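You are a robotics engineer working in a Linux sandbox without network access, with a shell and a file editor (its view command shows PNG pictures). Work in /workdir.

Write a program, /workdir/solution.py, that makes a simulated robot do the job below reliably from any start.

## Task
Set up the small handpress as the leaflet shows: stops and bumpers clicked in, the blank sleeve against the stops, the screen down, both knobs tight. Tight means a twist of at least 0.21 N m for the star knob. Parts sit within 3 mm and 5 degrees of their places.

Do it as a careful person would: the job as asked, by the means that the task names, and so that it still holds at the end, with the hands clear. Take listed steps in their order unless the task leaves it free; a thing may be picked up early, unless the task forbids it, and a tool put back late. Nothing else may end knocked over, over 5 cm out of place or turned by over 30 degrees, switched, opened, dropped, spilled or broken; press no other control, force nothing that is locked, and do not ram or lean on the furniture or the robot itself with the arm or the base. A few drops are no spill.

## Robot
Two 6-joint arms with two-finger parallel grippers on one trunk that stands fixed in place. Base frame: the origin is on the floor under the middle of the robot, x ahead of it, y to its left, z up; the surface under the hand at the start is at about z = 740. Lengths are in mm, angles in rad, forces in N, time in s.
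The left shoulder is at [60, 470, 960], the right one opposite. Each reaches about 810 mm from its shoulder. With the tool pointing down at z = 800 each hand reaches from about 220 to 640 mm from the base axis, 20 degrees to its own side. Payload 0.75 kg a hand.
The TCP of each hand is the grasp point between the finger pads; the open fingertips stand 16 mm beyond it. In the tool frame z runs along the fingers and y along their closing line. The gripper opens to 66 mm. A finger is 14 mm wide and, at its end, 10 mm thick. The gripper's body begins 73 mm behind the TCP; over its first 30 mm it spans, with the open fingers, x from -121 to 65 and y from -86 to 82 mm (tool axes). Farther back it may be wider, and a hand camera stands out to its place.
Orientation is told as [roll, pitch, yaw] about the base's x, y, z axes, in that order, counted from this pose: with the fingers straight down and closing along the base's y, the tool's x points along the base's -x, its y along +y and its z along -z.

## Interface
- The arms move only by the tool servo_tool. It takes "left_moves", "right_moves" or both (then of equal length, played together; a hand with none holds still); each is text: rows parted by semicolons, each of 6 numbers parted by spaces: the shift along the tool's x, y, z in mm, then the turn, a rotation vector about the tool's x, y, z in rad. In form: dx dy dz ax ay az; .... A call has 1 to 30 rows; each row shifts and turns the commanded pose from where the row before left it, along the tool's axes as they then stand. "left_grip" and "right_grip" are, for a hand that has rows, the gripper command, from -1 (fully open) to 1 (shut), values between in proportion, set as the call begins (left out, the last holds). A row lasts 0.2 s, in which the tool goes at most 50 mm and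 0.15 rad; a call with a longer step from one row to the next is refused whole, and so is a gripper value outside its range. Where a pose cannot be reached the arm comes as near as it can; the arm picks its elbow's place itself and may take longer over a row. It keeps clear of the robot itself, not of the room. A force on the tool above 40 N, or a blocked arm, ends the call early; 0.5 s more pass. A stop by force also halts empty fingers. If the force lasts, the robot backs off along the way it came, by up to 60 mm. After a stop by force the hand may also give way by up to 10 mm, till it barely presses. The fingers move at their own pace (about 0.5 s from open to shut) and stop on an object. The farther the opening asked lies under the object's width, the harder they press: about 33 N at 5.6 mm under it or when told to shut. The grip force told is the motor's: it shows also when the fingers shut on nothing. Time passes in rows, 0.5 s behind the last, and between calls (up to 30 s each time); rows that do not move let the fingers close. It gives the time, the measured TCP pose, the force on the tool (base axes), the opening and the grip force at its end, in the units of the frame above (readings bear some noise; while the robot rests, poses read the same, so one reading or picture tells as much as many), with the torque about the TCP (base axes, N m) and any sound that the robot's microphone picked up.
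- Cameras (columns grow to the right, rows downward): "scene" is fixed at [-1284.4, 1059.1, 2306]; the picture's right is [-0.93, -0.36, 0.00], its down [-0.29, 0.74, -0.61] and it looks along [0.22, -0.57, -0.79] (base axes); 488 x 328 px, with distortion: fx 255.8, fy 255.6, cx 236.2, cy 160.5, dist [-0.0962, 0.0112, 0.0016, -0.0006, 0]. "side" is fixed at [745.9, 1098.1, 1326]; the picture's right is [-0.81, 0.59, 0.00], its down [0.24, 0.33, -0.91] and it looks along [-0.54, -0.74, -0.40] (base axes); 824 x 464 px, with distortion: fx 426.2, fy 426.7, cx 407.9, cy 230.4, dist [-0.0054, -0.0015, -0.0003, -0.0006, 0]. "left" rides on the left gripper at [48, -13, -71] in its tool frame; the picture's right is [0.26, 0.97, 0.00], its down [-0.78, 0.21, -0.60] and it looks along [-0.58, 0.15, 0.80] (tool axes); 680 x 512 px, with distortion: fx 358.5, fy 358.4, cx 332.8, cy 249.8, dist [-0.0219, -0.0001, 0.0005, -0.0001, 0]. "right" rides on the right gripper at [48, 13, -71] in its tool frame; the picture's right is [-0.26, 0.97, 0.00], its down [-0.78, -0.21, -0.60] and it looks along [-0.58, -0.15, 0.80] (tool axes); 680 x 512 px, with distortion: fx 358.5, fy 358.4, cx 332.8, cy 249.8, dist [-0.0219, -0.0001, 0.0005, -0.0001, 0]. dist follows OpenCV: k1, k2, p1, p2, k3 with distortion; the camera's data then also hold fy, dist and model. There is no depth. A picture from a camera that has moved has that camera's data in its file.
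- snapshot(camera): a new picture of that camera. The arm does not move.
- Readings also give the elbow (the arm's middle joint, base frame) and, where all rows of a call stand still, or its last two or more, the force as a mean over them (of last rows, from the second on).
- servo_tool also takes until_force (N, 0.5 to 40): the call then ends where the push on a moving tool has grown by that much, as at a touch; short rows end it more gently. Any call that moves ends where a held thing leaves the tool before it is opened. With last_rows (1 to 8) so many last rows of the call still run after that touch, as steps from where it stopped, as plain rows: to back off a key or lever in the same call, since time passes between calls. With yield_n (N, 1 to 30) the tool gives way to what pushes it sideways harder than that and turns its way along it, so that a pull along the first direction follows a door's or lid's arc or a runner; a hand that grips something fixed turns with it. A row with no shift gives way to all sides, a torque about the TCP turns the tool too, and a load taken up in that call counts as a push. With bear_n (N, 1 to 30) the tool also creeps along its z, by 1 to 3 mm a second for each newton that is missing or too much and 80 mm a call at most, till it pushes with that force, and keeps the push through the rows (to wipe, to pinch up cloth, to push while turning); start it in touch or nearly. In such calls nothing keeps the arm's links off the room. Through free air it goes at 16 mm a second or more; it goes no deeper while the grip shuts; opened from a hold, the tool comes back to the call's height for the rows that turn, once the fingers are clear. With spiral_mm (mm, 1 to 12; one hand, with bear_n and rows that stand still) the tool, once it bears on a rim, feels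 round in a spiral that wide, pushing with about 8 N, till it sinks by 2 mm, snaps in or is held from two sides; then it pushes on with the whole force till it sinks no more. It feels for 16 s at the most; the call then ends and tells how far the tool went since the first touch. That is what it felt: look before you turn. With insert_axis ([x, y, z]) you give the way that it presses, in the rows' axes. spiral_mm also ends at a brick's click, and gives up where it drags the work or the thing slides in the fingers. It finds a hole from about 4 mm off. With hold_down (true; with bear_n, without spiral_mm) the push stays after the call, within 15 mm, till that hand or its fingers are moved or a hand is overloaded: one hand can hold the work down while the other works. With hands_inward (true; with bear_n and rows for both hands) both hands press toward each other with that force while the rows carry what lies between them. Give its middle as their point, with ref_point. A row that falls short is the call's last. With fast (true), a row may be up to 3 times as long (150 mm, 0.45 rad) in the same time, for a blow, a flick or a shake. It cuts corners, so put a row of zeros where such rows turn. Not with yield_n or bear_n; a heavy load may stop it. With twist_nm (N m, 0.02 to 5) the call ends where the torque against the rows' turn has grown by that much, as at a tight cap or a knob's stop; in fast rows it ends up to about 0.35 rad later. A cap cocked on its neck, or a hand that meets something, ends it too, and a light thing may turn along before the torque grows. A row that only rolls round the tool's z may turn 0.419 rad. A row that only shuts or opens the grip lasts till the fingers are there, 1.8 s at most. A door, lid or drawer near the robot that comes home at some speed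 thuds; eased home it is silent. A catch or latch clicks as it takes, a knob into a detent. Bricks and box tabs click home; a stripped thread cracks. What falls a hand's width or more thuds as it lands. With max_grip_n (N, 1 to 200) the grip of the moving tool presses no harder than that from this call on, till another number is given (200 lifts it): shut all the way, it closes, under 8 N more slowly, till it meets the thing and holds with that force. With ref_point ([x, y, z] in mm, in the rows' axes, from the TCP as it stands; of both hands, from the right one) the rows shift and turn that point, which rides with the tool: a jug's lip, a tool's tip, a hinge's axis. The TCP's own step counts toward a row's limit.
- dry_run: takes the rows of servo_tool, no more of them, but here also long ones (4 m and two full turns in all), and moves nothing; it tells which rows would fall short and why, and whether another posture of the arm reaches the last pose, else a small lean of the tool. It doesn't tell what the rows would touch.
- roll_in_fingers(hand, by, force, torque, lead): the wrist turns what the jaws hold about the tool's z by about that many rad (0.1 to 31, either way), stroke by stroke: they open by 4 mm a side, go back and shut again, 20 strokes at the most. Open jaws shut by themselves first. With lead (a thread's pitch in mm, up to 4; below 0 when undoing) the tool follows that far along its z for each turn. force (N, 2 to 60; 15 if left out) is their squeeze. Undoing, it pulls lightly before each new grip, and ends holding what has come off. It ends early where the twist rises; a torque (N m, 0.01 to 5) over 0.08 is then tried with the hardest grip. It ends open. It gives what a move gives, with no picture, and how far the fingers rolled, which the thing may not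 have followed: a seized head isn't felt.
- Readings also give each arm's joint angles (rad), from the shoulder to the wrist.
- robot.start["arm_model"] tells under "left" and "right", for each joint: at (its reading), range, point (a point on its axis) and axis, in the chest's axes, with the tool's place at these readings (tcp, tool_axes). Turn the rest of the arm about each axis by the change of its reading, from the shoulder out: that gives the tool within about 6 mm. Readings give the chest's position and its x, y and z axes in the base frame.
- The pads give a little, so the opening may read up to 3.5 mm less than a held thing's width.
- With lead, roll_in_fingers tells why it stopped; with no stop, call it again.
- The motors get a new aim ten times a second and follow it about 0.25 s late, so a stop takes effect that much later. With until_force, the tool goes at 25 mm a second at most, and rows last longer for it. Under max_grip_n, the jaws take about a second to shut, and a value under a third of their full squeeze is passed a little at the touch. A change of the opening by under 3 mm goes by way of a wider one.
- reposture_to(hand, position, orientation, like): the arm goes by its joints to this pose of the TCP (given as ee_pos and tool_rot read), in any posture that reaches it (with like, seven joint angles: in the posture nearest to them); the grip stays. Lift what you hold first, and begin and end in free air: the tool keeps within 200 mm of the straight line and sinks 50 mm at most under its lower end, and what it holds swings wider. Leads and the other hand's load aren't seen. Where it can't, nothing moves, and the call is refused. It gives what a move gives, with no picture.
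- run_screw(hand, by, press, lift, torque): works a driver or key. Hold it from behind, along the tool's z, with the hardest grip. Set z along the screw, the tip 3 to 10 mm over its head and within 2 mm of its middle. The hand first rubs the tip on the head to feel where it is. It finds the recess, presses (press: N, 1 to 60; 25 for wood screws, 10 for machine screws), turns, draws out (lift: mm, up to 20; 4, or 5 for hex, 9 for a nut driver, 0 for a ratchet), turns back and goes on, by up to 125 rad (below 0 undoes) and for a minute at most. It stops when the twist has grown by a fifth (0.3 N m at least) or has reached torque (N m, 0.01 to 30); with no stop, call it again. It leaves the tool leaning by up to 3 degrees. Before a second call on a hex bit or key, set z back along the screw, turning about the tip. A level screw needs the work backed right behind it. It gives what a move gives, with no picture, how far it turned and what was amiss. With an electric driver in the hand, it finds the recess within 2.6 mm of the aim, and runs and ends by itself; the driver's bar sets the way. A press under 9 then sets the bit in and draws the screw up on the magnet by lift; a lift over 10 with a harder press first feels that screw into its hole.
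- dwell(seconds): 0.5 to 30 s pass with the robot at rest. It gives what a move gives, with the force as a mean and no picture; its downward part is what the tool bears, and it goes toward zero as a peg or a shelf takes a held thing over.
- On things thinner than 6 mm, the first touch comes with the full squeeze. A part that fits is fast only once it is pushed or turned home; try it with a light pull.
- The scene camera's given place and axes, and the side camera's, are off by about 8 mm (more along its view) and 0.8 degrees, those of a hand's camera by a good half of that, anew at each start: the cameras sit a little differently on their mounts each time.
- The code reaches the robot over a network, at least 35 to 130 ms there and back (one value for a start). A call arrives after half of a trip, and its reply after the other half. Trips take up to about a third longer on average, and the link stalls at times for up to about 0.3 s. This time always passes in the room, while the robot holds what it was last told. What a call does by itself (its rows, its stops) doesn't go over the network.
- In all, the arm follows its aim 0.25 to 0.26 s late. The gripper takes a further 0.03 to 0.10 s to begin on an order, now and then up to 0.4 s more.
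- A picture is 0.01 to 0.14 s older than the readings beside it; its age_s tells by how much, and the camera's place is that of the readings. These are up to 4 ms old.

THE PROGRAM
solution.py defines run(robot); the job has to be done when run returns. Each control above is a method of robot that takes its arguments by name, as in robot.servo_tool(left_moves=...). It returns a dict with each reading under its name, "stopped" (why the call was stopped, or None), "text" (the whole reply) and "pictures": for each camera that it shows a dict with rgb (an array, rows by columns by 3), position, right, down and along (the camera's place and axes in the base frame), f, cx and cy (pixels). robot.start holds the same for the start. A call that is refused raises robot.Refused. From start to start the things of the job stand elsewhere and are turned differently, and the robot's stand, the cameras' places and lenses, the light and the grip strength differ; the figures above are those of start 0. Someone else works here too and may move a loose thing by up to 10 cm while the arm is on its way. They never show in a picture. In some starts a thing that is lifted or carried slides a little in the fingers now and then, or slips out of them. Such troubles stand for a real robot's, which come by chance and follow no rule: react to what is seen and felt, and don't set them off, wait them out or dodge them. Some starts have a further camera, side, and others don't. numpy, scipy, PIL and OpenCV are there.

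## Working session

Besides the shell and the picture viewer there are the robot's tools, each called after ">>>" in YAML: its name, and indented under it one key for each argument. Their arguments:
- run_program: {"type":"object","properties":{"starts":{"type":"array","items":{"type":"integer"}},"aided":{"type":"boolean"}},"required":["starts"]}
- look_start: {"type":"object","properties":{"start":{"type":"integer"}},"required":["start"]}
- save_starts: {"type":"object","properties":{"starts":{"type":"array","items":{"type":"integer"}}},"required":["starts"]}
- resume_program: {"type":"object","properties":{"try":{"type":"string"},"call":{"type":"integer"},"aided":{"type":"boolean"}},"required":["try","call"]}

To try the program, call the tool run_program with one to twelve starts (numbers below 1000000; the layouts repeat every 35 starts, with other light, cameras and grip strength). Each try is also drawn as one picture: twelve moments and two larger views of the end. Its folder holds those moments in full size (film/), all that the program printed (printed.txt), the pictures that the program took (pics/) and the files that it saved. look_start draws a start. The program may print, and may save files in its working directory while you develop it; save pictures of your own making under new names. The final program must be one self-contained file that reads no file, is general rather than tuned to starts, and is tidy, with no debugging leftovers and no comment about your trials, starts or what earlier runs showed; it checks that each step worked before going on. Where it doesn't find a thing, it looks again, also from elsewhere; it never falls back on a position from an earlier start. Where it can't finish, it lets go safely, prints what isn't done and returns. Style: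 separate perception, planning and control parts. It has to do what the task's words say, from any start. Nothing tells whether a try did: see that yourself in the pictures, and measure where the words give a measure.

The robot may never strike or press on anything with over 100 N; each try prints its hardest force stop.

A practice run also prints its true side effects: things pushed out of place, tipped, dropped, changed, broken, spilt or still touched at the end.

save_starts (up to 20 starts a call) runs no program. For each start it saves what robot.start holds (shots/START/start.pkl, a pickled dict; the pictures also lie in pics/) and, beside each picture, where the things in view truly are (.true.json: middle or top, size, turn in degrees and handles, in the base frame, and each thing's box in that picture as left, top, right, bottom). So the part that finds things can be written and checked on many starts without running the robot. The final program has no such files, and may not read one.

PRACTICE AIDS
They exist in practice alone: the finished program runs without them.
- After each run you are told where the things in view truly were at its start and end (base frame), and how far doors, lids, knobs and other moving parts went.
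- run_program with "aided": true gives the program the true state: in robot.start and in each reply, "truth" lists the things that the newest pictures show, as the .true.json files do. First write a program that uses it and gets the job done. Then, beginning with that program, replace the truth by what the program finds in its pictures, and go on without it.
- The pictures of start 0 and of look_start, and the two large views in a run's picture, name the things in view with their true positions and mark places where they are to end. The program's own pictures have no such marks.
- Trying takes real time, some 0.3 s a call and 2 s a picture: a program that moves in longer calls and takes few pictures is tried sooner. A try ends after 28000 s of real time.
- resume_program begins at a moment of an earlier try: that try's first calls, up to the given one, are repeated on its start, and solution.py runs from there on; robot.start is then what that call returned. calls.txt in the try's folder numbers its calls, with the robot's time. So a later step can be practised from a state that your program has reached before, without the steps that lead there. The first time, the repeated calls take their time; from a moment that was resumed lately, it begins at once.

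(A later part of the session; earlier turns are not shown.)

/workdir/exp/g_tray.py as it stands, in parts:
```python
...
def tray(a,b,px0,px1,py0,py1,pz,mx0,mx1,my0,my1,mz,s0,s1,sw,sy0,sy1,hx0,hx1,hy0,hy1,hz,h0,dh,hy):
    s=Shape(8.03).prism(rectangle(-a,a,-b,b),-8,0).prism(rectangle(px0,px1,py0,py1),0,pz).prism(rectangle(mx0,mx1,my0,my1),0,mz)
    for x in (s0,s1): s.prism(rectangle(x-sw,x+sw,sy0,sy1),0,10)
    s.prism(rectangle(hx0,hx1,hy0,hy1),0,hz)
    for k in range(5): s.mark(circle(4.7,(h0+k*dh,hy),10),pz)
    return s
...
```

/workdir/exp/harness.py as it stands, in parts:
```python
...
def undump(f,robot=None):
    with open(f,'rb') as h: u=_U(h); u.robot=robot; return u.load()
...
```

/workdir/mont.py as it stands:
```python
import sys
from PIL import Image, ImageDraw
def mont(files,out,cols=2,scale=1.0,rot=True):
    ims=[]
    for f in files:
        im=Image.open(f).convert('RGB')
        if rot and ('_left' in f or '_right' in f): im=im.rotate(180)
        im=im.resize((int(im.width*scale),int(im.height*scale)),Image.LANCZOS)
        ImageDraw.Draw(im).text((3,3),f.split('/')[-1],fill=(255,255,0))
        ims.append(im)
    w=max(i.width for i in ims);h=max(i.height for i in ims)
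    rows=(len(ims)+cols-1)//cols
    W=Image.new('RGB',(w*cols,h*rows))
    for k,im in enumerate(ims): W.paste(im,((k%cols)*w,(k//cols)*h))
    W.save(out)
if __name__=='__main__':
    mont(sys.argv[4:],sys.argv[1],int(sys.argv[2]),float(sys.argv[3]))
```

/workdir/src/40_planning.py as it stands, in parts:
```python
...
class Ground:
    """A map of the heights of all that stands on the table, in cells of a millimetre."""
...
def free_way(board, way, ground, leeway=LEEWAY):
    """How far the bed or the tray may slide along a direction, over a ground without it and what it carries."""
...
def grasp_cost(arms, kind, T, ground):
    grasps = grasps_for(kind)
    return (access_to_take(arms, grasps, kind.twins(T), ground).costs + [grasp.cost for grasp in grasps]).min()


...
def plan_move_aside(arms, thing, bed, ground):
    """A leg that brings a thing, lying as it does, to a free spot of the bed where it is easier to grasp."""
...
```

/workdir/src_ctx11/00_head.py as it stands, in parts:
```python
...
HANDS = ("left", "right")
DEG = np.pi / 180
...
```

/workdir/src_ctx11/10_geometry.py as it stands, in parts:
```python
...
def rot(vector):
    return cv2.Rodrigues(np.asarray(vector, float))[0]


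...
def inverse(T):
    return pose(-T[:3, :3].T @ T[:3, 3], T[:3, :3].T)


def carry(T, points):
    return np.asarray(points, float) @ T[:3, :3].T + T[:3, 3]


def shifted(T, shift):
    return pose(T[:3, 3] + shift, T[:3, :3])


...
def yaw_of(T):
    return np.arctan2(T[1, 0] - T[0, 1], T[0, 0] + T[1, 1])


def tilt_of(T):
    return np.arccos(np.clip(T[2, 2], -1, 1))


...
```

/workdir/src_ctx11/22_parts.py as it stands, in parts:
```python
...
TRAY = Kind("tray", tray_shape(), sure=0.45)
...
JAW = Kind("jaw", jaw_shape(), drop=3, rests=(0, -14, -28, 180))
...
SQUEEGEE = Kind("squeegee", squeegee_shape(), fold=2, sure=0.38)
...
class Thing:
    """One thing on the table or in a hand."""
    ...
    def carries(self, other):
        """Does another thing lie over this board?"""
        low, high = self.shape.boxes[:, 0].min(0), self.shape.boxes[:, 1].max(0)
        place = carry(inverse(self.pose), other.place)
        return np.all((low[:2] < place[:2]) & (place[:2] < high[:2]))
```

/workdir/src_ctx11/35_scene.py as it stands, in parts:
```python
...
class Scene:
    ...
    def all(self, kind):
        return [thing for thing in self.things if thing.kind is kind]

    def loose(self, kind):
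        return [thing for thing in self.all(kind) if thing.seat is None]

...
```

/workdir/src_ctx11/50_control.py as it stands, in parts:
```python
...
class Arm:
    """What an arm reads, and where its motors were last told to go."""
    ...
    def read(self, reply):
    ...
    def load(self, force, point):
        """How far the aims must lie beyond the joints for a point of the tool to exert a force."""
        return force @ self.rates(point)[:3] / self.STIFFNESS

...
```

```bash
cd /workdir; cat src/33_find.py src/20_shapes.py; cat exp/dev.py; cat ed.py
```

```text
# ----------------------------------------------------------------------------
# Perception: searching for things
# ----------------------------------------------------------------------------

def tones(rgb):
    """Lightness, redness and yellowness of colours."""
    r, g, b = np.moveaxis(np.log(rgb.astype(np.float32) + 10), -1, 0)
    return np.stack([g, r - g, g - b], -1)


class Relief:
    """Top views of a part of the table at many heights; an edge stands out in the one at its own height."""

    CELL, RISE = 1.5, 3.0
    UNIT = np.float32(4096)     # the pictures' tones are kept as whole numbers

    def __init__(self, views, low, high, tall=()):
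        """The tall things are left out of the pictures, since they may hide others."""
        self.views, self.corner = views, np.array(low[:2], float)
        self.size = tuple(((np.array(high[:2]) - self.corner) / self.CELL).astype(int))
        self.pictures = [cv2.undistort((self.UNIT * np.dstack([tones(view.rgb), view.beside(tall) > 0]))
                                       .astype(np.int16), view.K, view.dist) for view in views]
        self.spots = np.moveaxis(np.indices(self.size), 0, -1) * self.CELL + self.corner
        self.layers = {}

    def layer(self, k):
        """Per cell of the k-th top view: the edge that runs there, as a doubled angle, and the tones."""
        if k not in self.layers:
            z, edges, sums = k * self.RISE, np.zeros(self.size, np.complex64), np.zeros((*self.size, 4), np.float32)
            for view, picture in zip(self.views, self.pictures):
                height = view.origin[2] - z
                seen = (view.on_plane(BORDER, z).clip(view.origin - 2 * height, view.origin + 2 * height)[:, :2]
                        - self.corner) / self.CELL
                low, high = np.clip([seen.min(0), seen.max(0)], 0, self.size).astype(int)
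                if np.any(high - low < 8):
                    continue
                origin = np.r_[self.corner + low * self.CELL, z] - view.origin
                to_pixels = view.K @ view.pose[:3, :3].T @ np.c_[self.CELL * Y, self.CELL * X, origin]
                top = cv2.warpPerspective(picture, to_pixels, tuple((high - low)[::-1].tolist()),
                                          flags=cv2.INTER_LINEAR | cv2.WARP_INVERSE_MAP) / self.UNIT
                x, y = (origin[a] + self.CELL * np.arange(high[a] - low[a], dtype=np.float32) for a in (0, 1))
                steep = np.maximum(1 - (x[:, None] ** 2 + y ** 2) / np.float32(2 * height) ** 2, 0)
                weight = steep * (cv2.erode(top[..., 3], np.ones((3, 3), np.uint8)) > 0.99)
                slope = cv2.Sobel(top[..., :3], -1, 0, 1) + 1j * cv2.Sobel(top[..., :3], -1, 1, 0)
                edge = np.sum(slope ** 2, -1)
                window = np.s_[low[0]:high[0], low[1]:high[1]]
                edges[window] += weight * edge / (np.abs(edge) + 0.2)
                sums[window] += weight[..., None] * top
            pairs = (edges / (sums[..., 3] + 0.3)).view(np.float32).reshape(*self.size, 2)
            coarse = cv2.pyrDown(sums[..., :3] / (sums[..., 3:] + 1e-6))
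            self.layers[k] = pairs.astype(np.float16), coarse.astype(np.float16)
        return self.layers[k]

    def edges(self, k, blur, heights):
        """The k-th top view's edges, blurred, but none where the given heights reach up to it."""
        pairs = self.layer(k)[0].astype(np.float32) * (heights < k * self.RISE)[..., None]
        return cv2.GaussianBlur(pairs, (0, 0), blur / self.CELL).view(np.complex64).ravel()

    def tones(self, z):
        coarse = self.layer(round(z / self.RISE))[1].astype(np.float32)
        return cv2.GaussianBlur(cv2.pyrUp(coarse, dstsize=self.size[::-1]), (0, 0), 1.4)

    def match(self, points, tangents, cells, edges):
        """How well an outline lies on the top views' edges, for each of some cells as its origin.

        Its four sides and its middle count for themselves, so that one long edge does not pass for all of it.
        """
        sides, counts = np.zeros((5, len(cells)), np.complex64), np.zeros((5, 1), np.float32)
        inner = 0.3 * np.linalg.norm(points[:, :2], axis=1).max()
        for (x, y, z), (u, v, _) in zip(points.tolist(), tangents.tolist()):
            moved = cells + (round(x / self.CELL) * self.size[1] + round(y / self.CELL))
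            side = 4 if np.hypot(x, y) < inner < 10 else 2 + (y > 0) if abs(u) > abs(v) else int(x > 0)
            sides[side] += edges(round(z / self.RISE)).take(moved, mode="clip") * complex(v, u) ** 2
            counts[side] += 1
        used = counts[:, 0] > 1
        return np.exp(np.log(np.maximum(sides.real[used] / counts[used], 0) + 0.03).mean(0))

    def guesses(self, kind, ground, tone, rises, count):
        """Likely poses of a kind of thing that rests at one of some heights over the table, a few for each place."""
        corners, core = kind.shape.corners(), kind.shape.solids[0].corners.mean(0)
        radius = np.linalg.norm(corners[:, :2], axis=1).max()
        blur, stride = (1.6, 2) if radius < 40 else (3.0, 3)
        heights, near = ground.heights(self.spots, 2), np.ones([int(min(radius, 70)) | 1] * 2, np.uint8)
        lowest, highest = cv2.erode(heights, near), cv2.dilate(heights, near)
        blanked = heights + min(np.ptp(corners[:, 2]) - 6, 3)
        edges, found = functools.cache(lambda k: self.edges(k, blur, blanked)), []
        for rise, tilt in itertools.product(rises, kind.rests):
            z, rest = ground.table + rise, pose(R=rot(Y * tilt))
            rest = shifted(rest, (z - carry(rest, corners)[:, 2].min()) * Z - carry(rest, core) * [1, 1, 0])
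            middle, chosen = carry(rest, core)[2], np.zeros(self.size, bool)
            chosen[::stride, ::stride] = True
            if len(rises) > 1:
                chosen &= (lowest < z + 2) & (highest > z - 4) & (heights < middle + 4)
            if kind.colour and chosen.any():
                chosen &= kind.colour(*np.moveaxis(self.tones(middle) - tone, -1, 0))
            if radius < 40 and chosen.any():
                busy = np.abs(edges(round(middle / self.RISE))).reshape(self.size)
                chosen &= cv2.blur(busy, (int(1.8 * radius),) * 2) > 0.04
            if not chosen.any():
                continue
            cells, spots, outline = np.flatnonzero(chosen), self.spots[chosen], kind.shape.from_above(rest)
            span = 2 * np.pi / ((kind.fold or 6) if abs(np.sin(tilt)) < 0.01 else 1)
            for yaw in np.linspace(0, span, int(span * radius / (5 * blur)) + 2)[1:]:
                scores = self.match(*(part @ rot(-Z * yaw) for part in outline), cells, edges)
                for _ in range(count):
                    x, y = spots[scores.argmax()]
                    found.append((scores.max(), np.array([x, y]), level(x, y, 0, yaw) @ rest))
                    scores[(np.abs(spots[:, 0] - x) < 12) & (np.abs(spots[:, 1] - y) < 12)] = -1
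        groups = []
        for score, spot, T in sorted(found, key=lambda guess: -guess[0]):
            group = next((poses for centre, poses in groups if np.abs(spot - centre).max() < 12), None)
            if group is None and len(groups) < count:
                groups.append((spot, [T]))
            elif group and len(group) < 6 and not any(kind.alike(T, other) for other in group):
                group.append(T)
        return [poses for _, poses in groups]


def judge(kind, T, views, things):
    """Fit a guess to the views, at its own tilt unless another is clearly better. Returns the merit and the pose."""
    corners = carry(T, kind.shape.corners())
    views = [view for view in views if view.shows(corners).any()]
    others = [(thing.shape, thing.pose) for thing in things if gap(thing.pose, T) < 320]
    if not views:
        return 0.0, T
    small, fits = np.ptp(corners, axis=0).max() < 70, []
    for tilt, penalty in ((0.002, 0.0), (0.2 if small else 0.03, 0.04)):
        T = fit_shape(kind.shape, T, views, (3, 3, 2, tilt, tilt, 0.2 if small else 0.03), others,
                      (5, 3, 2, 2) if small or fits else (9, 6, 4, 2, 2))
        column = carry(T, kind.shape.solids[0].corners.mean(0)) + np.outer(np.arange(0, 15 if small else 0.5, 0.9), Z)
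        buried = sum(any(shape.distance(carry(inverse(S), column + aside)).min() < 0 for shape, S in others)
                     for aside in raised(circle(4, count=4), 0)) > 2
        fits.append((0.0 if buried else confirmation(kind.shape, T, views, others) - penalty, T))
        if fits[0][0] < 0.2:
            break
    merit, T = max(fits, key=lambda fit: fit[0])
    if kind in (STOP, BUMPER) and merit > 0.4 and T[2, 2] > 0.95:
        # The head looks the same either way up, so the pose that explains more edges wins.
        flipped = judge(kind, T @ pose(kind.shape.corners()[:, 2].max() * Z, rot(X * np.pi)), views, things)
        return max((merit, T), flipped, key=lambda fit: agreement(kind.shape, fit[1], views, others)[1] * fit[0] ** 1.5)
    return merit, T


def search(kind, relief, things, ground, tone, rises, count=1, hints=()):
    """The poses of up to so many things of a kind among those that are known, the surest first."""
    finds = [judge(kind, T, relief.views, things) for T in hints]
    for poses in relief.guesses(kind, ground, tone, rises, count + 2 + 2 * (kind.colour is None)):
        if len(kind.rests) == 1 and kind.fold == 1:
            poses = [poses[0], poses[0] @ level(0, 0, 0, np.pi)]
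        fits = [judge(kind, T, relief.views, things) for T in poses[:2]]
        if max(fit[0] for fit in fits) > 0.3:
            fits += [judge(kind, T, relief.views, things) for T in poses[2:]]
        finds.append(max(fits, key=lambda fit: fit[0]))
    best, apart = [], 0.8 * np.ptp(kind.shape.corners(), axis=0)[:2].min()
    for merit, T in sorted(finds, key=lambda find: -find[0]):
        if all(gap(T, other) > apart for _, other in best):
            best.append((merit, T))
    log("  search", kind.name, *["%.2f %s t%.0f y%.0f" % (m, T[:3, 3].round(), tilt_of(T) / DEG, yaw_of(T) / DEG) for m, T in best[:count + 1]])
    return [T for merit, T in best[:count] if merit > kind.sure]


# ----------------------------------------------------------------------------
# Models of the things
# ----------------------------------------------------------------------------

def rectangle(x0, x1, y0, y1):
    return np.array([[x0, y0], [x1, y0], [x1, y1], [x0, y1]], float)


def circle(radius, centre=(0, 0), count=20):
    angles = np.arange(count) * 2 * np.pi / count
    return np.c_[np.cos(angles), np.sin(angles)] * np.reshape(radius, (-1, 1)) + centre


def raised(outline, z):
    return np.c_[outline, np.full(len(outline), float(z))]


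class Shape:
    """Convex solids, and points on the edges that a camera can see on them."""

    def __init__(self, step):
        self.step = step
        self.solids = []
        self.edges = np.zeros((0, 4, 3))    # point, tangent, normals of the two faces
        self.sharp = np.zeros(0, bool)      # the others show only as a silhouette

    def edge(self, a, b, first, second, sharp=True, count=None):
        count = count or max(1, int(round(np.linalg.norm(b - a) / self.step)))
        rows = [[a + (b - a) * (i + 0.5) / count, unit(b - a), first, second] for i in range(count)]
        self.edges = np.concatenate([self.edges, rows])
        self.sharp = np.r_[self.sharp, [sharp] * count]
        return self

    def mark(self, outline, z, facing=Z):
        """An outline that lies in a face, such as the rim of a hole."""
        points = raised(outline, z)
        for a, b in zip(points, np.roll(points, -1, 0)):
            self.edge(a, b, facing, facing)
        return self

    def solid(self, outline, z0, z1):
        self.solids.append(Convex(np.r_[raised(outline, z0), raised(outline, z1)]))
        return self

    def prism(self, outline, z0, z1, foot=True, core=None):
        """An upright prism; core is the convex part of an outline that is not convex."""
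        low, high = raised(outline, z0), raised(outline, z1)
        sides = unit(np.cross(np.roll(low, -1, 0) - low, Z))
        for i, side in enumerate(sides):
            j = (i + 1) % len(sides)
            self.edge(high[i], high[j], Z, side)
            if foot:
                self.edge(low[i], low[j], -Z, side)
            self.edge(low[j], high[j], side, sides[j], sharp=side @ sides[j] < 0.5)
        return self.solid(outline if core is None else core, z0, z1)

    def lathe(self, profile, sharp, count=20, stretch=(0, 0)):
        """A convex turned part, given by radii and heights from below; sharp lists the rings that stand out.

        Its quarters may be pulled apart by twice the stretch, to make a rounded block.
        """
        spokes = circle(1, count=count) @ rot(Z * np.pi / count)[:2, :2]
        rings = [raised(radius * spokes + np.sign(spokes) * stretch, z) for radius, z in profile]
        faces = [unit(np.cross(np.roll(low, -1, 0) - low, high - low)) for low, high in zip(rings, rings[1:])]
        faces = [np.tile(-Z, (count, 1)), *faces, np.tile(Z, (count, 1))]
        for k, ring in enumerate(rings):
            for i in range(count):
                j = (i + 1) % count
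                self.edge(ring[i], ring[j], faces[k][i], faces[k + 1][i], sharp=k in sharp)
                if k and profile[k][1] - profile[k - 1][1] > 2:
                    self.edge(rings[k - 1][j], ring[j], faces[k][i], faces[k][j], sharp=False)
        self.solids.append(Convex(np.concatenate(rings)))
        return self

    def corners(self):
        return np.concatenate([solid.corners for solid in self.solids])

    def distance(self, points):
        return np.min([solid.distance(points) for solid in self.solids], 0)

    def boxes(self):
        return np.array([(solid.corners.min(0), solid.corners.max(0)) for solid in self.solids])

    def in_the_way(self, points, eye):
        """The solids that may cover some of the points, seen from an eye."""
        low, high = points.min(0), points.max(0)
        sight = eye - (low + high) / 2 + 1e-6
        ends = (self.boxes - (low + high) / 2 + np.array([low - high, high - low]) / 2) / sight
        enter, leave = ends.min(1).max(1), ends.max(1).min(1)
        return itertools.compress(self.solids, np.maximum(enter, 0) < np.minimum(leave, 1))

    def facing(self, eye):
        """Which edge points are turned toward an eye, given in the shape's frame."""
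        sight = unit(eye - self.edges[:, 0])
        first, second = (self.edges[:, 2] * sight).sum(1), (self.edges[:, 3] * sight).sum(1)
        return np.where(self.sharp, np.maximum(first, second) > 0.12, first * second < 0)

    def from_above(self, T, most=75):
        """Points and tangents of the edges that show from above at a pose."""
        eye, tangents = carry(inverse(T), T[:3, 3] + 5000 * Z), self.edges[:, 1] @ T[:3, :3].T
        shown = self.facing(eye) & (np.abs(tangents[:, 2]) < 0.7)
        for solid in self.solids:
            shown &= ~solid.hides(self.edges[:, 0], eye)
        index = np.flatnonzero(shown)[::shown.sum() // most + 1]
        return carry(T, self.edges[index, 0]), tangents[index]


import sys,pickle,glob
import numpy as np
for _f in sorted(glob.glob('/workdir/src/*.py'))+['/workdir/exp/harness.py','/workdir/exp/lab.py']: exec(compile(open(_f).read(),_f,'exec'))
import glob
def F(k): return glob.glob('/workdir/src/%s_*.py'%k)[0] if isinstance(k,int) else k
def sub(k,a,b,n=1):
    f=F(k); s=open(f).read()
    if s.count(a)!=n: print('MISS',f,s.count(a),repr(a[:70])); return
    open(f,'w').write(s.replace(a,b))
def between(k,a,b,new):
    f=F(k); s=open(f).read()
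    if a not in s or (b and b not in s[s.index(a):]): print('MISS',f,repr(a),repr(b)); return
    i=s.index(a); j=s.index(b,i) if b else len(s)
    open(f,'w').write(s[:i]+new+s[j:])
```

```bash
cd /workdir; cp -r src src_ctx12; sed -n 285,316p src/40_planning.py; grep -n -A14 "^def assembly" src/*.py; grep -n "SETBACK" runs/055_start37/log.txt runs/055_start57/log.txt | cut -c1-170
```

```text
        costs = self.costs + [grasp.cost for grasp in self.grasps]
        return self.hold(*np.unravel_index(costs.argmin(), costs.shape)) if np.isfinite(costs.min()) else None


class InHand(Access):
    """The access to a thing that an arm holds already, with the last of the grasps."""

    def __init__(self, arms, grasps, arm):
        self.arms, self.grasps = arms, grasps
        self.costs = np.full((len(arms), len(grasps)), np.inf)
        self.costs[arms.index(arm), -1] = 0.0

    def hold(self, a, g):
        return None


def access_to_take(arms, grasps, poses, ground):
    for graze in GRAZES:
        takes = Access(arms, grasps, poses, ground, graze)
        if np.isfinite(takes.costs.min()):
            break
    takes.costs += 3 * (graze - GRAZES[0])
    return takes


class Leg:
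    """One carry: the hold that takes a thing and the one that leaves it, at a stage or at its seat."""

    def __init__(self, cost, take=None, leave=None, staged=False):
        self.cost, self.take, self.leave, self.staged = cost, take, leave, staged


src/21_hand.py:1:def assembly(parts):
src/21_hand.py-2-    """One shape made of several, each at its pose."""
src/21_hand.py-3-    whole = Shape(None)
src/21_hand.py-4-    for shape, T in parts:
src/21_hand.py-5-        edges = shape.edges @ T[:3, :3].T
src/21_hand.py-6-        edges[:, 0] += T[:3, 3]
src/21_hand.py-7-        whole.edges, whole.sharp = np.r_[whole.edges, edges], np.r_[whole.sharp, shape.sharp]
src/21_hand.py-8-        whole.solids += [Convex(carry(T, solid.corners)) for solid in shape.solids]
src/21_hand.py-9-    return whole
src/21_hand.py-10-
src/21_hand.py-11-
src/21_hand.py-12-# A finger as it looks, and the block that its end needs room for; y is counted outward from the pad.
src/21_hand.py-13-FINGER = [
src/21_hand.py-14-    Convex([[-2.4, 0, 16.6], [7.7, 0, 17.6], [-2.4, 2, 16.6], [7.7, 2, 17.6], [-14, 2.5, -15], [17, 1.5, -15],
src/21_hand.py-15-            [-11, 14, -15], [14, 16, -15]]),
runs/055_start37/log.txt:107:SETBACK Failure('the right arm was stopped in row 6 (right hand): the force on the tool passed its limit at 41 N (the readings are from after
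runs/055_start37/log.txt:132:SETBACK Failure('the bumper does not go in') t 592 385 
runs/055_start37/log.txt:157:SETBACK Failure('the fingers lost their hold') t 691 454 
runs/055_start37/log.txt:210:SETBACK Failure('the jaw is not where it was') t 871 577 
runs/055_start37/log.txt:242:SETBACK Failure('the jaw is not to be found') t 1049 694 
runs/055_start37/log.txt:248:SETBACK Failure('the jaw is not to be found') t 1153 748 
runs/055_start37/log.txt:254:SETBACK Failure('the jaw is not to be found') t 1256 802 
runs/055_start37/log.txt:260:SETBACK Failure('the jaw is not to be found') t 1360 856 
runs/055_start37/log.txt:266:SETBACK Failure('the jaw is not to be found') t 1462 910 
runs/055_start37/log.txt:272:SETBACK Failure('the jaw is not to be found') t 1565 964 
runs/055_start37/log.txt:278:SETBACK Failure('the jaw is not to be found') t 1667 1018 
runs/055_start37/log.txt:284:SETBACK Failure('the jaw is not to be found') t 1771 1072 
runs/055_start37/log.txt:290:SETBACK Failure('the jaw is not to be found') t 1872 1126 
runs/055_start37/log.txt:296:SETBACK Failure('the jaw is not to be found') t 1974 1180 
runs/055_start37/log.txt:320:SETBACK Failure('the jaw lies where no hand can get at it') t 2071 1232 
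runs/055_start37/log.txt:327:SETBACK Failure('the jaw lies where no hand can get at it') t 2104 1244 
runs/055_start57/log.txt:135:SETBACK Failure('the sleeve has slid in the fingers') t 495 329 
runs/055_start57/log.txt:198:SETBACK Failure('the screen does not go on the studs') t 675 456 
runs/055_start57/log.txt:199:SETBACK Failure('the screen slipped from the fingers') t 687 462 
runs/055_start57/log.txt:205:SETBACK Failure('the screen is not to be found') t 756 510 
```

```bash
cd /workdir; sed -n 98,110p runs/055_start37/log.txt | cut -c1-200; echo ...; sed -n 205,242p runs/055_start37/log.txt | grep -v "drag" | cut -c1-170; echo ...; sed -n 296,330p runs/055_start37/log.txt | cut -c1-170; echo; sed -n 172,200p runs/055_start57/log.txt | cut -c1-150; ls runs/055_start37 | head -30 | tr '\n' ' '; ls runs/055_start37/pics | tail -8
```

```text
  tap 2 0 [-0.5   0.75] [0.69 0.06] [ 0.52  0.34 -2.33] [ 0.5   0.6  -4.33]
  found bumper right 2 [ 0.5   0.6  -4.33] -0.13 [ 0.44  0.66 -0.61]
  bed [ 0.73  0.36  0.85 -0.11  0.1  -0.13] 0.81
  recognise bumper 0.74 [ 0.13 -0.81  1.05  0.53 -0.54 -0.02]
  miss bumper [ 0.26  0.14  1.65  0.11 -0.1   0.  ]
   press 12 0.3689739142292865 ['heard: snap']
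CHECKPOINT s5 291 451.1
leg bumper [ 622.29 -130.01  755.41] 3.8   t 451
  reach bumper right tilt 30 28.0 [-0.21  0.47  0.01 -0.   -0.01  0.  ] 0.56 0.60
SETBACK Failure('the right arm was stopped in row 6 (right hand): the force on the tool passed its limit at 41 N (the readings are from after the stop); the commanded pose is now the measured one') t 
  recognise bed 0.78 [ 0.18  0.56 -0.31 -0.1   0.04  0.09]
  bed [-0.09 -0.06  0.11 -0.15  0.08  0.03] 0.79
  recognise bumper 0.68 [ 2.7   2.02  0.48  0.05 -3.53  0.91]
...
  miss screen [ 0.69 -0.51  0.12  0.05 -0.07  0.  ]
   proud [ 0.3  -0.06]
CHECKPOINT s8 574 863.3
leg jaw [ 471.26 -190.81  749.65] 5.1  staged t 863
  reach jaw right tilt -30 55.0 [-0.5   4.04 -0.   -0.02  0.   -0.17] 0.18 0.18
SETBACK Failure('the jaw is not where it was') t 871 577 
  recognise bed 0.80 [ 0.68 -0.29 -0.06  0.12 -0.08  0.09]
  bed [ 0.66  0.32  0.03 -0.12  0.04 -0.  ] 0.78
  recognise jaw 0.47 [  7.75   2.67  -2.19   3.38 -11.52   0.68]
  search jaw 0.68 [ 478. -187.  751.] t14 y83 0.18 [ 605. -271.  786.] t180 y-166
  miss jaw [-148.95 -355.84  -44.6     9.98  -11.57   80.81]
leg jaw [ 477.84 -187.4   750.87] 5.1  staged t 901
  reach jaw right tilt -25 55.0 [-0.22  0.18 -0.04 -0.03  0.02 -0.06] 0.84 0.66
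  inhand [-0.67  0.01 -0.35  0.14  3.42  0.18] 0.67 open 40.9
leg jaw [ 475.31 -188.57  776.38] 3.5 held staged t 929
  inhand [ 0.12 -0.2   0.05  0.1   1.   -0.2 ] 0.64 open 40.9
  bed [-1.17 -0.32  0.29  0.1   0.    0.23] 0.73
  set [ 1.   -0.74  0.62 -0.1   0.15  0.2 ]
leg jaw [383.41  51.34 795.23] 0.8   t 945
  reach jaw left tilt 25 66.0 [ 1.45 -0.27 -0.14 -0.    0.04  0.33] 0.78 0.62
  inhand [-1.03 -0.13 -0.49  0.18  0.47 -0.03] 0.66 open 40.9
leg jaw [384.61  53.19 818.93] 0.4 held  t 963
  inhand [ 0.1  -0.05  0.13  0.09 -0.47  0.33] 0.59 open 40.9
  bed [ 1.11  0.68 -0.84 -0.03 -0.02 -0.36] 0.60
  tap 0 1 [0.  4.5] [-0.66  5.54] [-0.77  5.35  1.11] [-0.76  5.34  1.07]
  tap 1 1 [-0.5  0. ] [-0.29  1.01] [-0.95  0.91 -5.02]
  found jaw left 1 [-0.95  0.91 -5.02] 1.07 [ 0.67  0.15 -0.73]
   jaw left 0.895660969988171 [-0.74  0.56  0.9  -0.23  0.93  0.2 ]
  bed [-2.31  0.35 -0.77 -0.02  0.01 -0.18] 0.71
  recognise jaw 0.59 [-1.55 -0.32 -1.41  0.23 -0.92  0.63]
  miss jaw [-0.22  0.31  0.31  0.02 -0.01 -0.2 ]
  miss jaw [-0.22  0.31  0.31  0.02 -0.01 -0.2 ]
CHECKPOINT s9 648 988.0
leg jaw [ 692.12 -189.5   746.76] inf   t 988
  recognise jaw 0.49 [ 5.05  2.17  0.59  0.    0.01 -5.31]
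  search jaw 0.44 [ 697. -187.  747.] t28 y127 0.22 [ 581. -117.  753.] t0 y77
  search jaw 0.50 [ 698. -189.  747.] t28 y127 0.28 [617. 177. 806.] t180 y-72
SETBACK Failure('the jaw is not to be found') t 1049 694 
...
SETBACK Failure('the jaw is not to be found') t 1974 1180 
  recognise bed 0.75 [-0.09 -0.5  -0.22  0.11 -0.09  0.03]
  bed [ 0.18  0.41  0.04 -0.1   0.05 -0.01] 0.76
  recognise jaw 0.53 [ 2.29  1.71  1.55  0.    0.01 -5.33]
  miss jaw [  67.42 -264.28  -46.55   30.65  -15.51  122.63]
leg jaw [ 694.41 -187.8   748.31] inf   t 2025
  aside inf
  reach tray right tilt 5 50.0 [6.16 4.03 0.1  0.21 0.02 0.14] 0.66 0.61
   drag [-5.78 -1.12  0.14] [-4.89  0.34 -0.04]
   drag [-12.47  -1.12   0.27] [-5.41  0.67 -0.12]
   drag [-19.4   -1.34   0.16] [-5.84  1.07 -0.17]
   drag [-26.36  -0.49   0.24] [-6.25  1.22 -0.24]
   drag [-34.49   0.69   0.43] [-6.2   1.01 -0.37]
   drag [-42.42   0.92   0.21] [-6.23  0.74 -0.43]
   drag [-50.49   0.89   0.33] [-6.2   0.47 -0.53]
   drag [-57.14   0.73   0.23] [-6.55  0.25 -0.6 ]
   drag [-60.     0.62   0.22] [-6.81  0.07 -0.67]
   drag [-61.1    0.45   0.23] [-7.09 -0.07 -0.74]
  recognise tray 0.78 [ 0.92 -0.83  0.76  0.09  0.06 -0.56]
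tray [-63.   0.   0.] [-61.3    0.09   0.33] [-54.21   3.29   0.1 ]
  recognise jaw 0.03 [ 0.1   0.97 -0.23 -0.    0.    4.96]
  search jaw 0.58 [ 644. -184.  747.] t27 y137 0.16 [639. -44. 773.] t180 y49
leg jaw [ 643.68 -184.18  746.72] inf   t 2071
  aside inf
SETBACK Failure('the jaw lies where no hand can get at it') t 2071 1232 
  recognise bed 0.78 [-0.27 -0.44  0.23  0.16 -0.08 -0.  ]
  bed [ 0.23  0.57  0.06 -0.14  0.05 -0.04] 0.79
  recognise jaw 0.66 [ 0.04  0.04 -0.6  -0.02 -0.04  0.18]
  miss jaw [  17.06 -259.66  -49.25   31.78  -12.36  132.18]
leg jaw [ 643.71 -184.14  746.12] inf   t 2104
  aside inf
SETBACK Failure('the jaw lies where no hand can get at it') t 2104 1244 
  reach tray right tilt 5 50.0 [-0.13  1.34 -0.08  0.17  0.48  0.03] 0.64 0.59
  recognise tray 0.76 [-0.1  -1.54  0.92  0.08  0.09 -0.03]
tray [ 0. -0. -0.] [-0.01 -0.   -0.21] [-54.45   3.09   0.03]

   watched 2 [-0.99 -1.    4.22  0.05 -3.31 -1.21] 0.78
   holes [ 3.78 -0.24 36.47]
   screen at [ 0.72 -0.89 -0.17]
   screen at [ 0.65 -0.27 -6.36]
  inhand [ 1.09 -0.16  0.67  0.12 -1.84 -0.04] 0.75 open 21.8
  bed [ 0.17  0.18  0.06 -0.    0.01 -0.04] 0.84
   anchor [-0.15 -0.03 -0.06 -0.    0.01  0.02]
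   anchor [-0.    0.04  0.3  -0.02 -0.05 -0.02]
   watched 2 [ 1.31  0.45  1.28 -0.1   0.5  -0.03] 0.80
   holes [ 0.66 -0.04 32.07]
   screen at [ 0.27 -0.87  3.57]
   screen at [ 2.43  2.37 -4.47]
  inhand [-2.05  0.41  4.07 -0.27  0.21 -0.98] 0.66 open 21.8
  bed [ 0.01 -0.06  0.15 -0.01 -0.02  0.06] 0.82
   anchor [-0.14  0.26  0.01 -0.   -0.   -0.02]
   anchor [ 0.06 -0.03  0.23 -0.02 -0.05 -0.07]
   watched 2 [-1.38 -0.6   3.63 -0.07 -2.68 -1.03] 0.81
   holes [ 3.36  1.27 35.49]
   screen at [0.96 1.25 0.98]
   screen at [ 0.72 -0.66 -4.71]
  inhand [-2.15  0.47  3.32 -0.2   0.24 -1.  ] 0.69 open 21.8
  bed [ 0.15  0.16 -0.2   0.01  0.   -0.07] 0.86
   anchor [-0.03 -0.02 -0.02 -0.    0.    0.01]
   anchor [-0.1   0.02  0.16 -0.01 -0.04 -0.  ]
   watched 2 [-1.37 -0.2   3.18 -0.23 -2.25 -0.84] 0.80
   holes [ 0.98 -0.15 34.64]
SETBACK Failure('the screen does not go on the studs') t 675 456 
SETBACK Failure('the screen slipped from the fingers') t 687 462 
  recognise bed 0.77 [-0.67 -0.75  0.   -0.23  0.05 -0.02]
calls.txt film film.png log.txt o001_bed.jpg o002_find_bed.jpg o003_bed.jpg o004_platen.jpg o005_platen.jpg o006_bed.jpg o007_bed.jpg o008_find_platen.jpg o009_stop.jpg o010_stop.jpg o011_bed.jpg o012_bed.jpg o013_find_stop.jpg o014_stop.jpg o015_stop.jpg o016_bed.jpg o017_bed.jpg o018_find_stop.jpg o019_stop.jpg o020_stop.jpg o021_bed.jpg o022_bed.jpg o023_find_stop.jpg o024_bumper.jpg o025_bumper.jpg o026_bed.jpg 995_left.json
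995_left.png
996_right.json
996_right.png
998_left.json
998_left.png
999_right.json
999_right.png
```

```bash
cd /workdir; ls runs/055_start37/o*find_jaw* | tail -4; ls runs/055_start37/st | sort -n | tail -8; python3 mont.py v/a.png 2 1.0 $(ls runs/055_start37/o*find_jaw* | tail -1) $(ls runs/055_start37/film/* | tail -1)
```

```text
runs/055_start37/o137_find_jaw.jpg
runs/055_start37/o141_find_jaw.jpg
runs/055_start37/o142_find_jaw.jpg
runs/055_start37/o145_find_jaw.jpg
1266_right.pkl
1268_right.pkl
1277_right.pkl
1279_right.pkl
1281_right.pkl
1283_right.pkl
1294_right.pkl
1296_right.pkl
```

View /workdir/v/a.png

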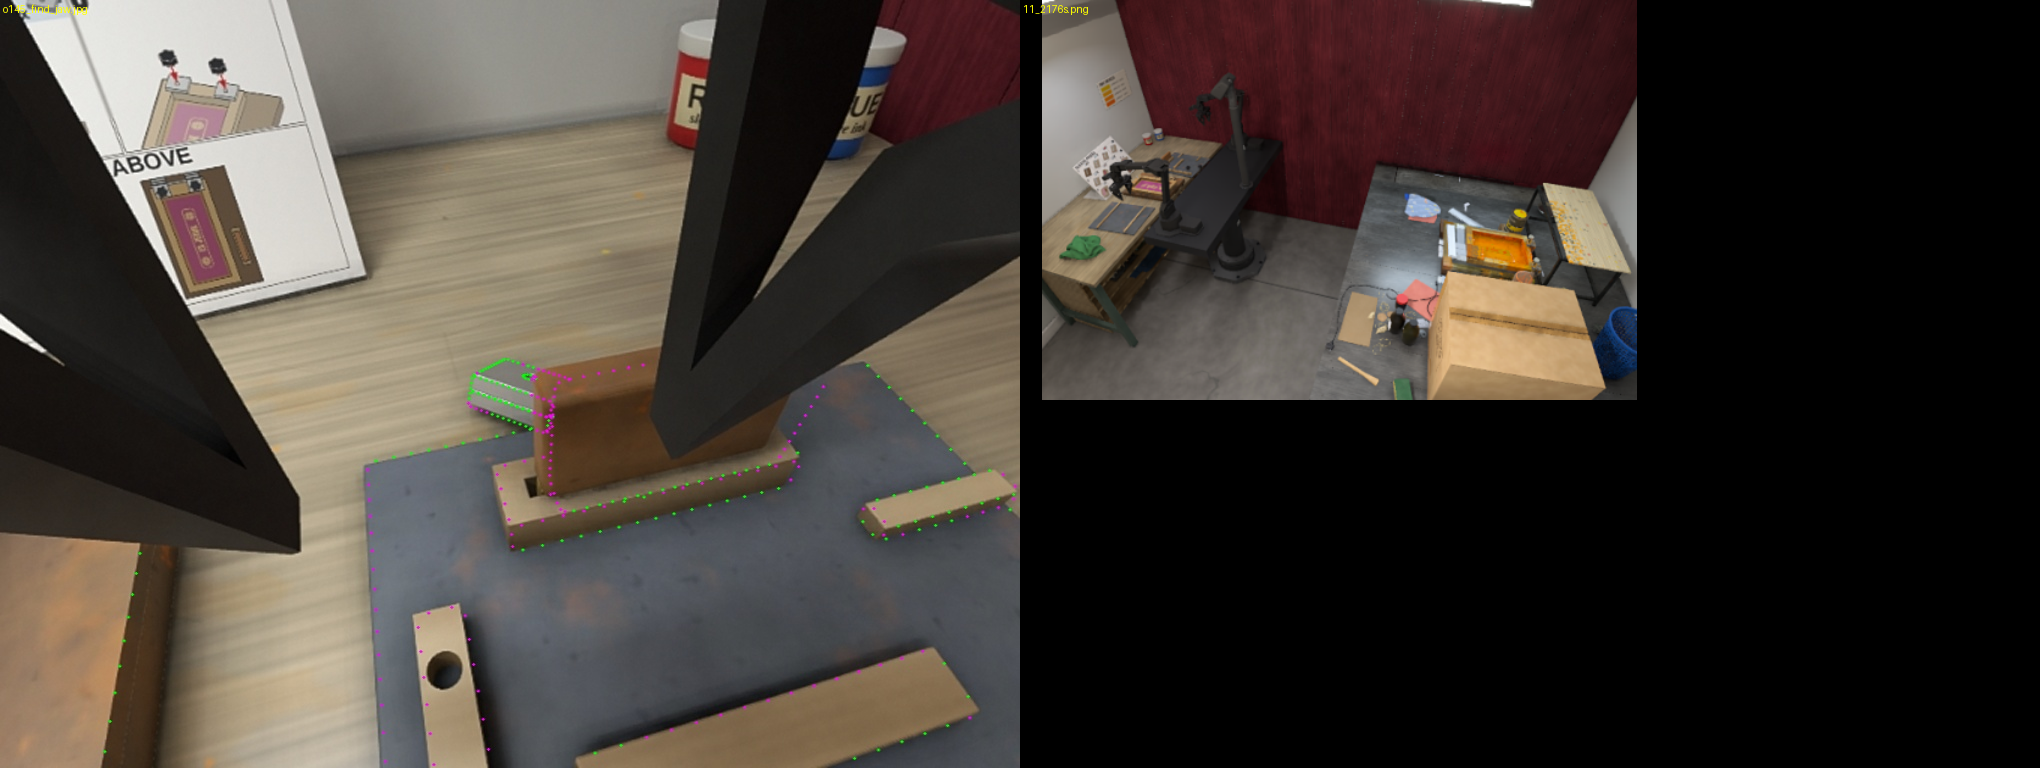

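```bash
cd /workdir; export OMP_NUM_THREADS=1 OPENBLAS_NUM_THREADS=1; grep -n "def undump" -A12 exp/*.py | head -20; grep -n "TRUNK" src/*.py | head -3; sed -n 1,14p exp/pl4.py | cut -c1-200
```

```text
exp/harness.py:17:def undump(f,robot=None):
exp/harness.py-18-    with open(f,'rb') as h: u=_U(h); u.robot=robot; return u.load()
exp/harness.py-19-class _Proxy:
exp/harness.py-20-    def __init__(s,robot): s._r=robot; s.n=0; s.start=robot.start; s.Refused=robot.Refused; s.truth={}; s.t=0; s.note(robot.start)
exp/harness.py-21-    def note(s,r):
exp/harness.py-22-        s.t=r.get('t',s.t)
exp/harness.py-23-        if r.get('truth'):
exp/harness.py-24-            s.last=r['truth']
exp/harness.py-25-            for t in r['truth']: s.truth[(t['name'],tuple(t['centre']))]=t
exp/harness.py-26-    def __getattr__(s,k):
exp/harness.py-27-        def f(**a):
exp/harness.py-28-            s.n+=1; r=getattr(s._r,k)(**a); s.note(r); return r
exp/harness.py-29-        return f
src/21_hand.py:32:TRUNK = 168.0   # the robot keeps its hands about this far ahead of its middle
src/40_planning.py:98:    room = (hand[..., 0] - TRUNK - 14 * (np.abs(hand[..., 1]) > 380)).min(-1)
exec(open('/workdir/exp/dev.py').read())
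log=lambda *a:None
def setup(s):
    S=undump('/workdir/scenes/%d.pkl'%s); st=pickle.load(open(f'/workdir/shots/{s}/start.pkl','rb')); A=[Arm(h,st) for h in HANDS]
    return S,A
def gr(S,*w): return Ground([t for t in S.things if t not in w],S.table)
def pull(S,A):
    bed=S.bed; way=plan_pull(A,bed,gr(S,*filter(bed.carries,S.things)))
    if way>=8:
        arm,T=plan_hook(A,bed.pose,gr(S))
        if arm is None: return ' nohook'
        S.move_bed(shifted(bed.pose,-way*X)); return ' pull%d'%way
    return ''
def settle(S,t,tray):
```

```bash
cd /workdir; export OMP_NUM_THREADS=1 OPENBLAS_NUM_THREADS=1; cat > exp/pl8.py <<'E'
exec(open('/workdir/exp/dev.py').read())
log=lambda *a:None
w,S,held=undump('/workdir/runs/055_start37/st/1283_right.pkl')
st=pickle.load(open('/workdir/shots/2/start.pkl','rb')); A=[Arm(h,st) for h in HANDS]
jaw=S.loose(JAW)[0]; tray=S.all(TRAY)[0]; sq=S.all(SQUEEGEE)[0]
print(jaw.place,tilt_of(jaw.pose)/DEG,yaw_of(jaw.pose)/DEG,'tray',tray.place,yaw_of(tray.pose)/DEG,tray.home,'sq',sq.place,'jaw in tray',carry(inverse(tray.pose),jaw.place), 'bed',S.bed.place)
print('no squeegee',grasp_cost(A,JAW,jaw.pose,Ground([t for t in S.things if t not in (jaw,sq)],S.table)), plan_move_aside(A,jaw,S.bed.pose,Ground([t for t in S.things if t not in (jaw,sq)],S.table)).cost)
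g0=Ground([o for o in S.things if not tray.carries(o) and o is not jaw],S.table)
for ang in (0,25,50,75,90):
  way=rot(Z*ang*DEG)@-X
  out=[]
  for L in (25,50,75,100):
    sh=way*L
    moved={o:Thing(o.kind,shifted(o.pose,sh*(tray.carries(o) or o is jaw))) for o in S.things}
    j=moved.pop(jaw); g=Ground(moved.values(),S.table)
    out.append('%d: %.1f/%.1f'%(L,grasp_cost(A,JAW,j.pose,g),plan_move_aside(A,j,S.bed.pose,g).cost))
  print(ang,way.round(2),'free',free_way(tray,way,g0,200),*out,flush=True)
E
time python3 exp/pl8.py
```

```text
[ 643.71 -184.14  746.12] 26.84137430928848 136.95419865261076 tray [ 445.58 -220.25  747.48] -2.7939562277364582 [ 500.25 -224.7   747.42] sq [ 567.77 -220.83  751.47] jaw in tray [196.14  45.72  -1.29] bed [482.57  95.69 768.83]
no squeegee 5.870668867624293 9.833789799867782
0 [-1.  0.  0.] free 145 25: inf/inf 50: 8.1/inf 75: 1.3/7.8 100: 0.8/7.5
25 [-0.91 -0.42  0.  ] free 149 25: inf/inf 50: 3.0/inf 75: 1.0/7.6 100: 0.6/7.6
50 [-0.64 -0.77  0.  ] free 149 25: inf/inf 50: 3.7/inf 75: 1.3/7.9 100: 0.9/7.6
75 [-0.26 -0.97  0.  ] free 149 25: inf/inf 50: inf/inf 75: 3.0/inf 100: 1.6/8.1
90 [-0. -1.  0.] free 149 25: inf/inf 50: inf/inf 75: inf/inf 100: 10.1/inf
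real	0m7.092s
user	0m6.225s
sys	0m0.679s
```

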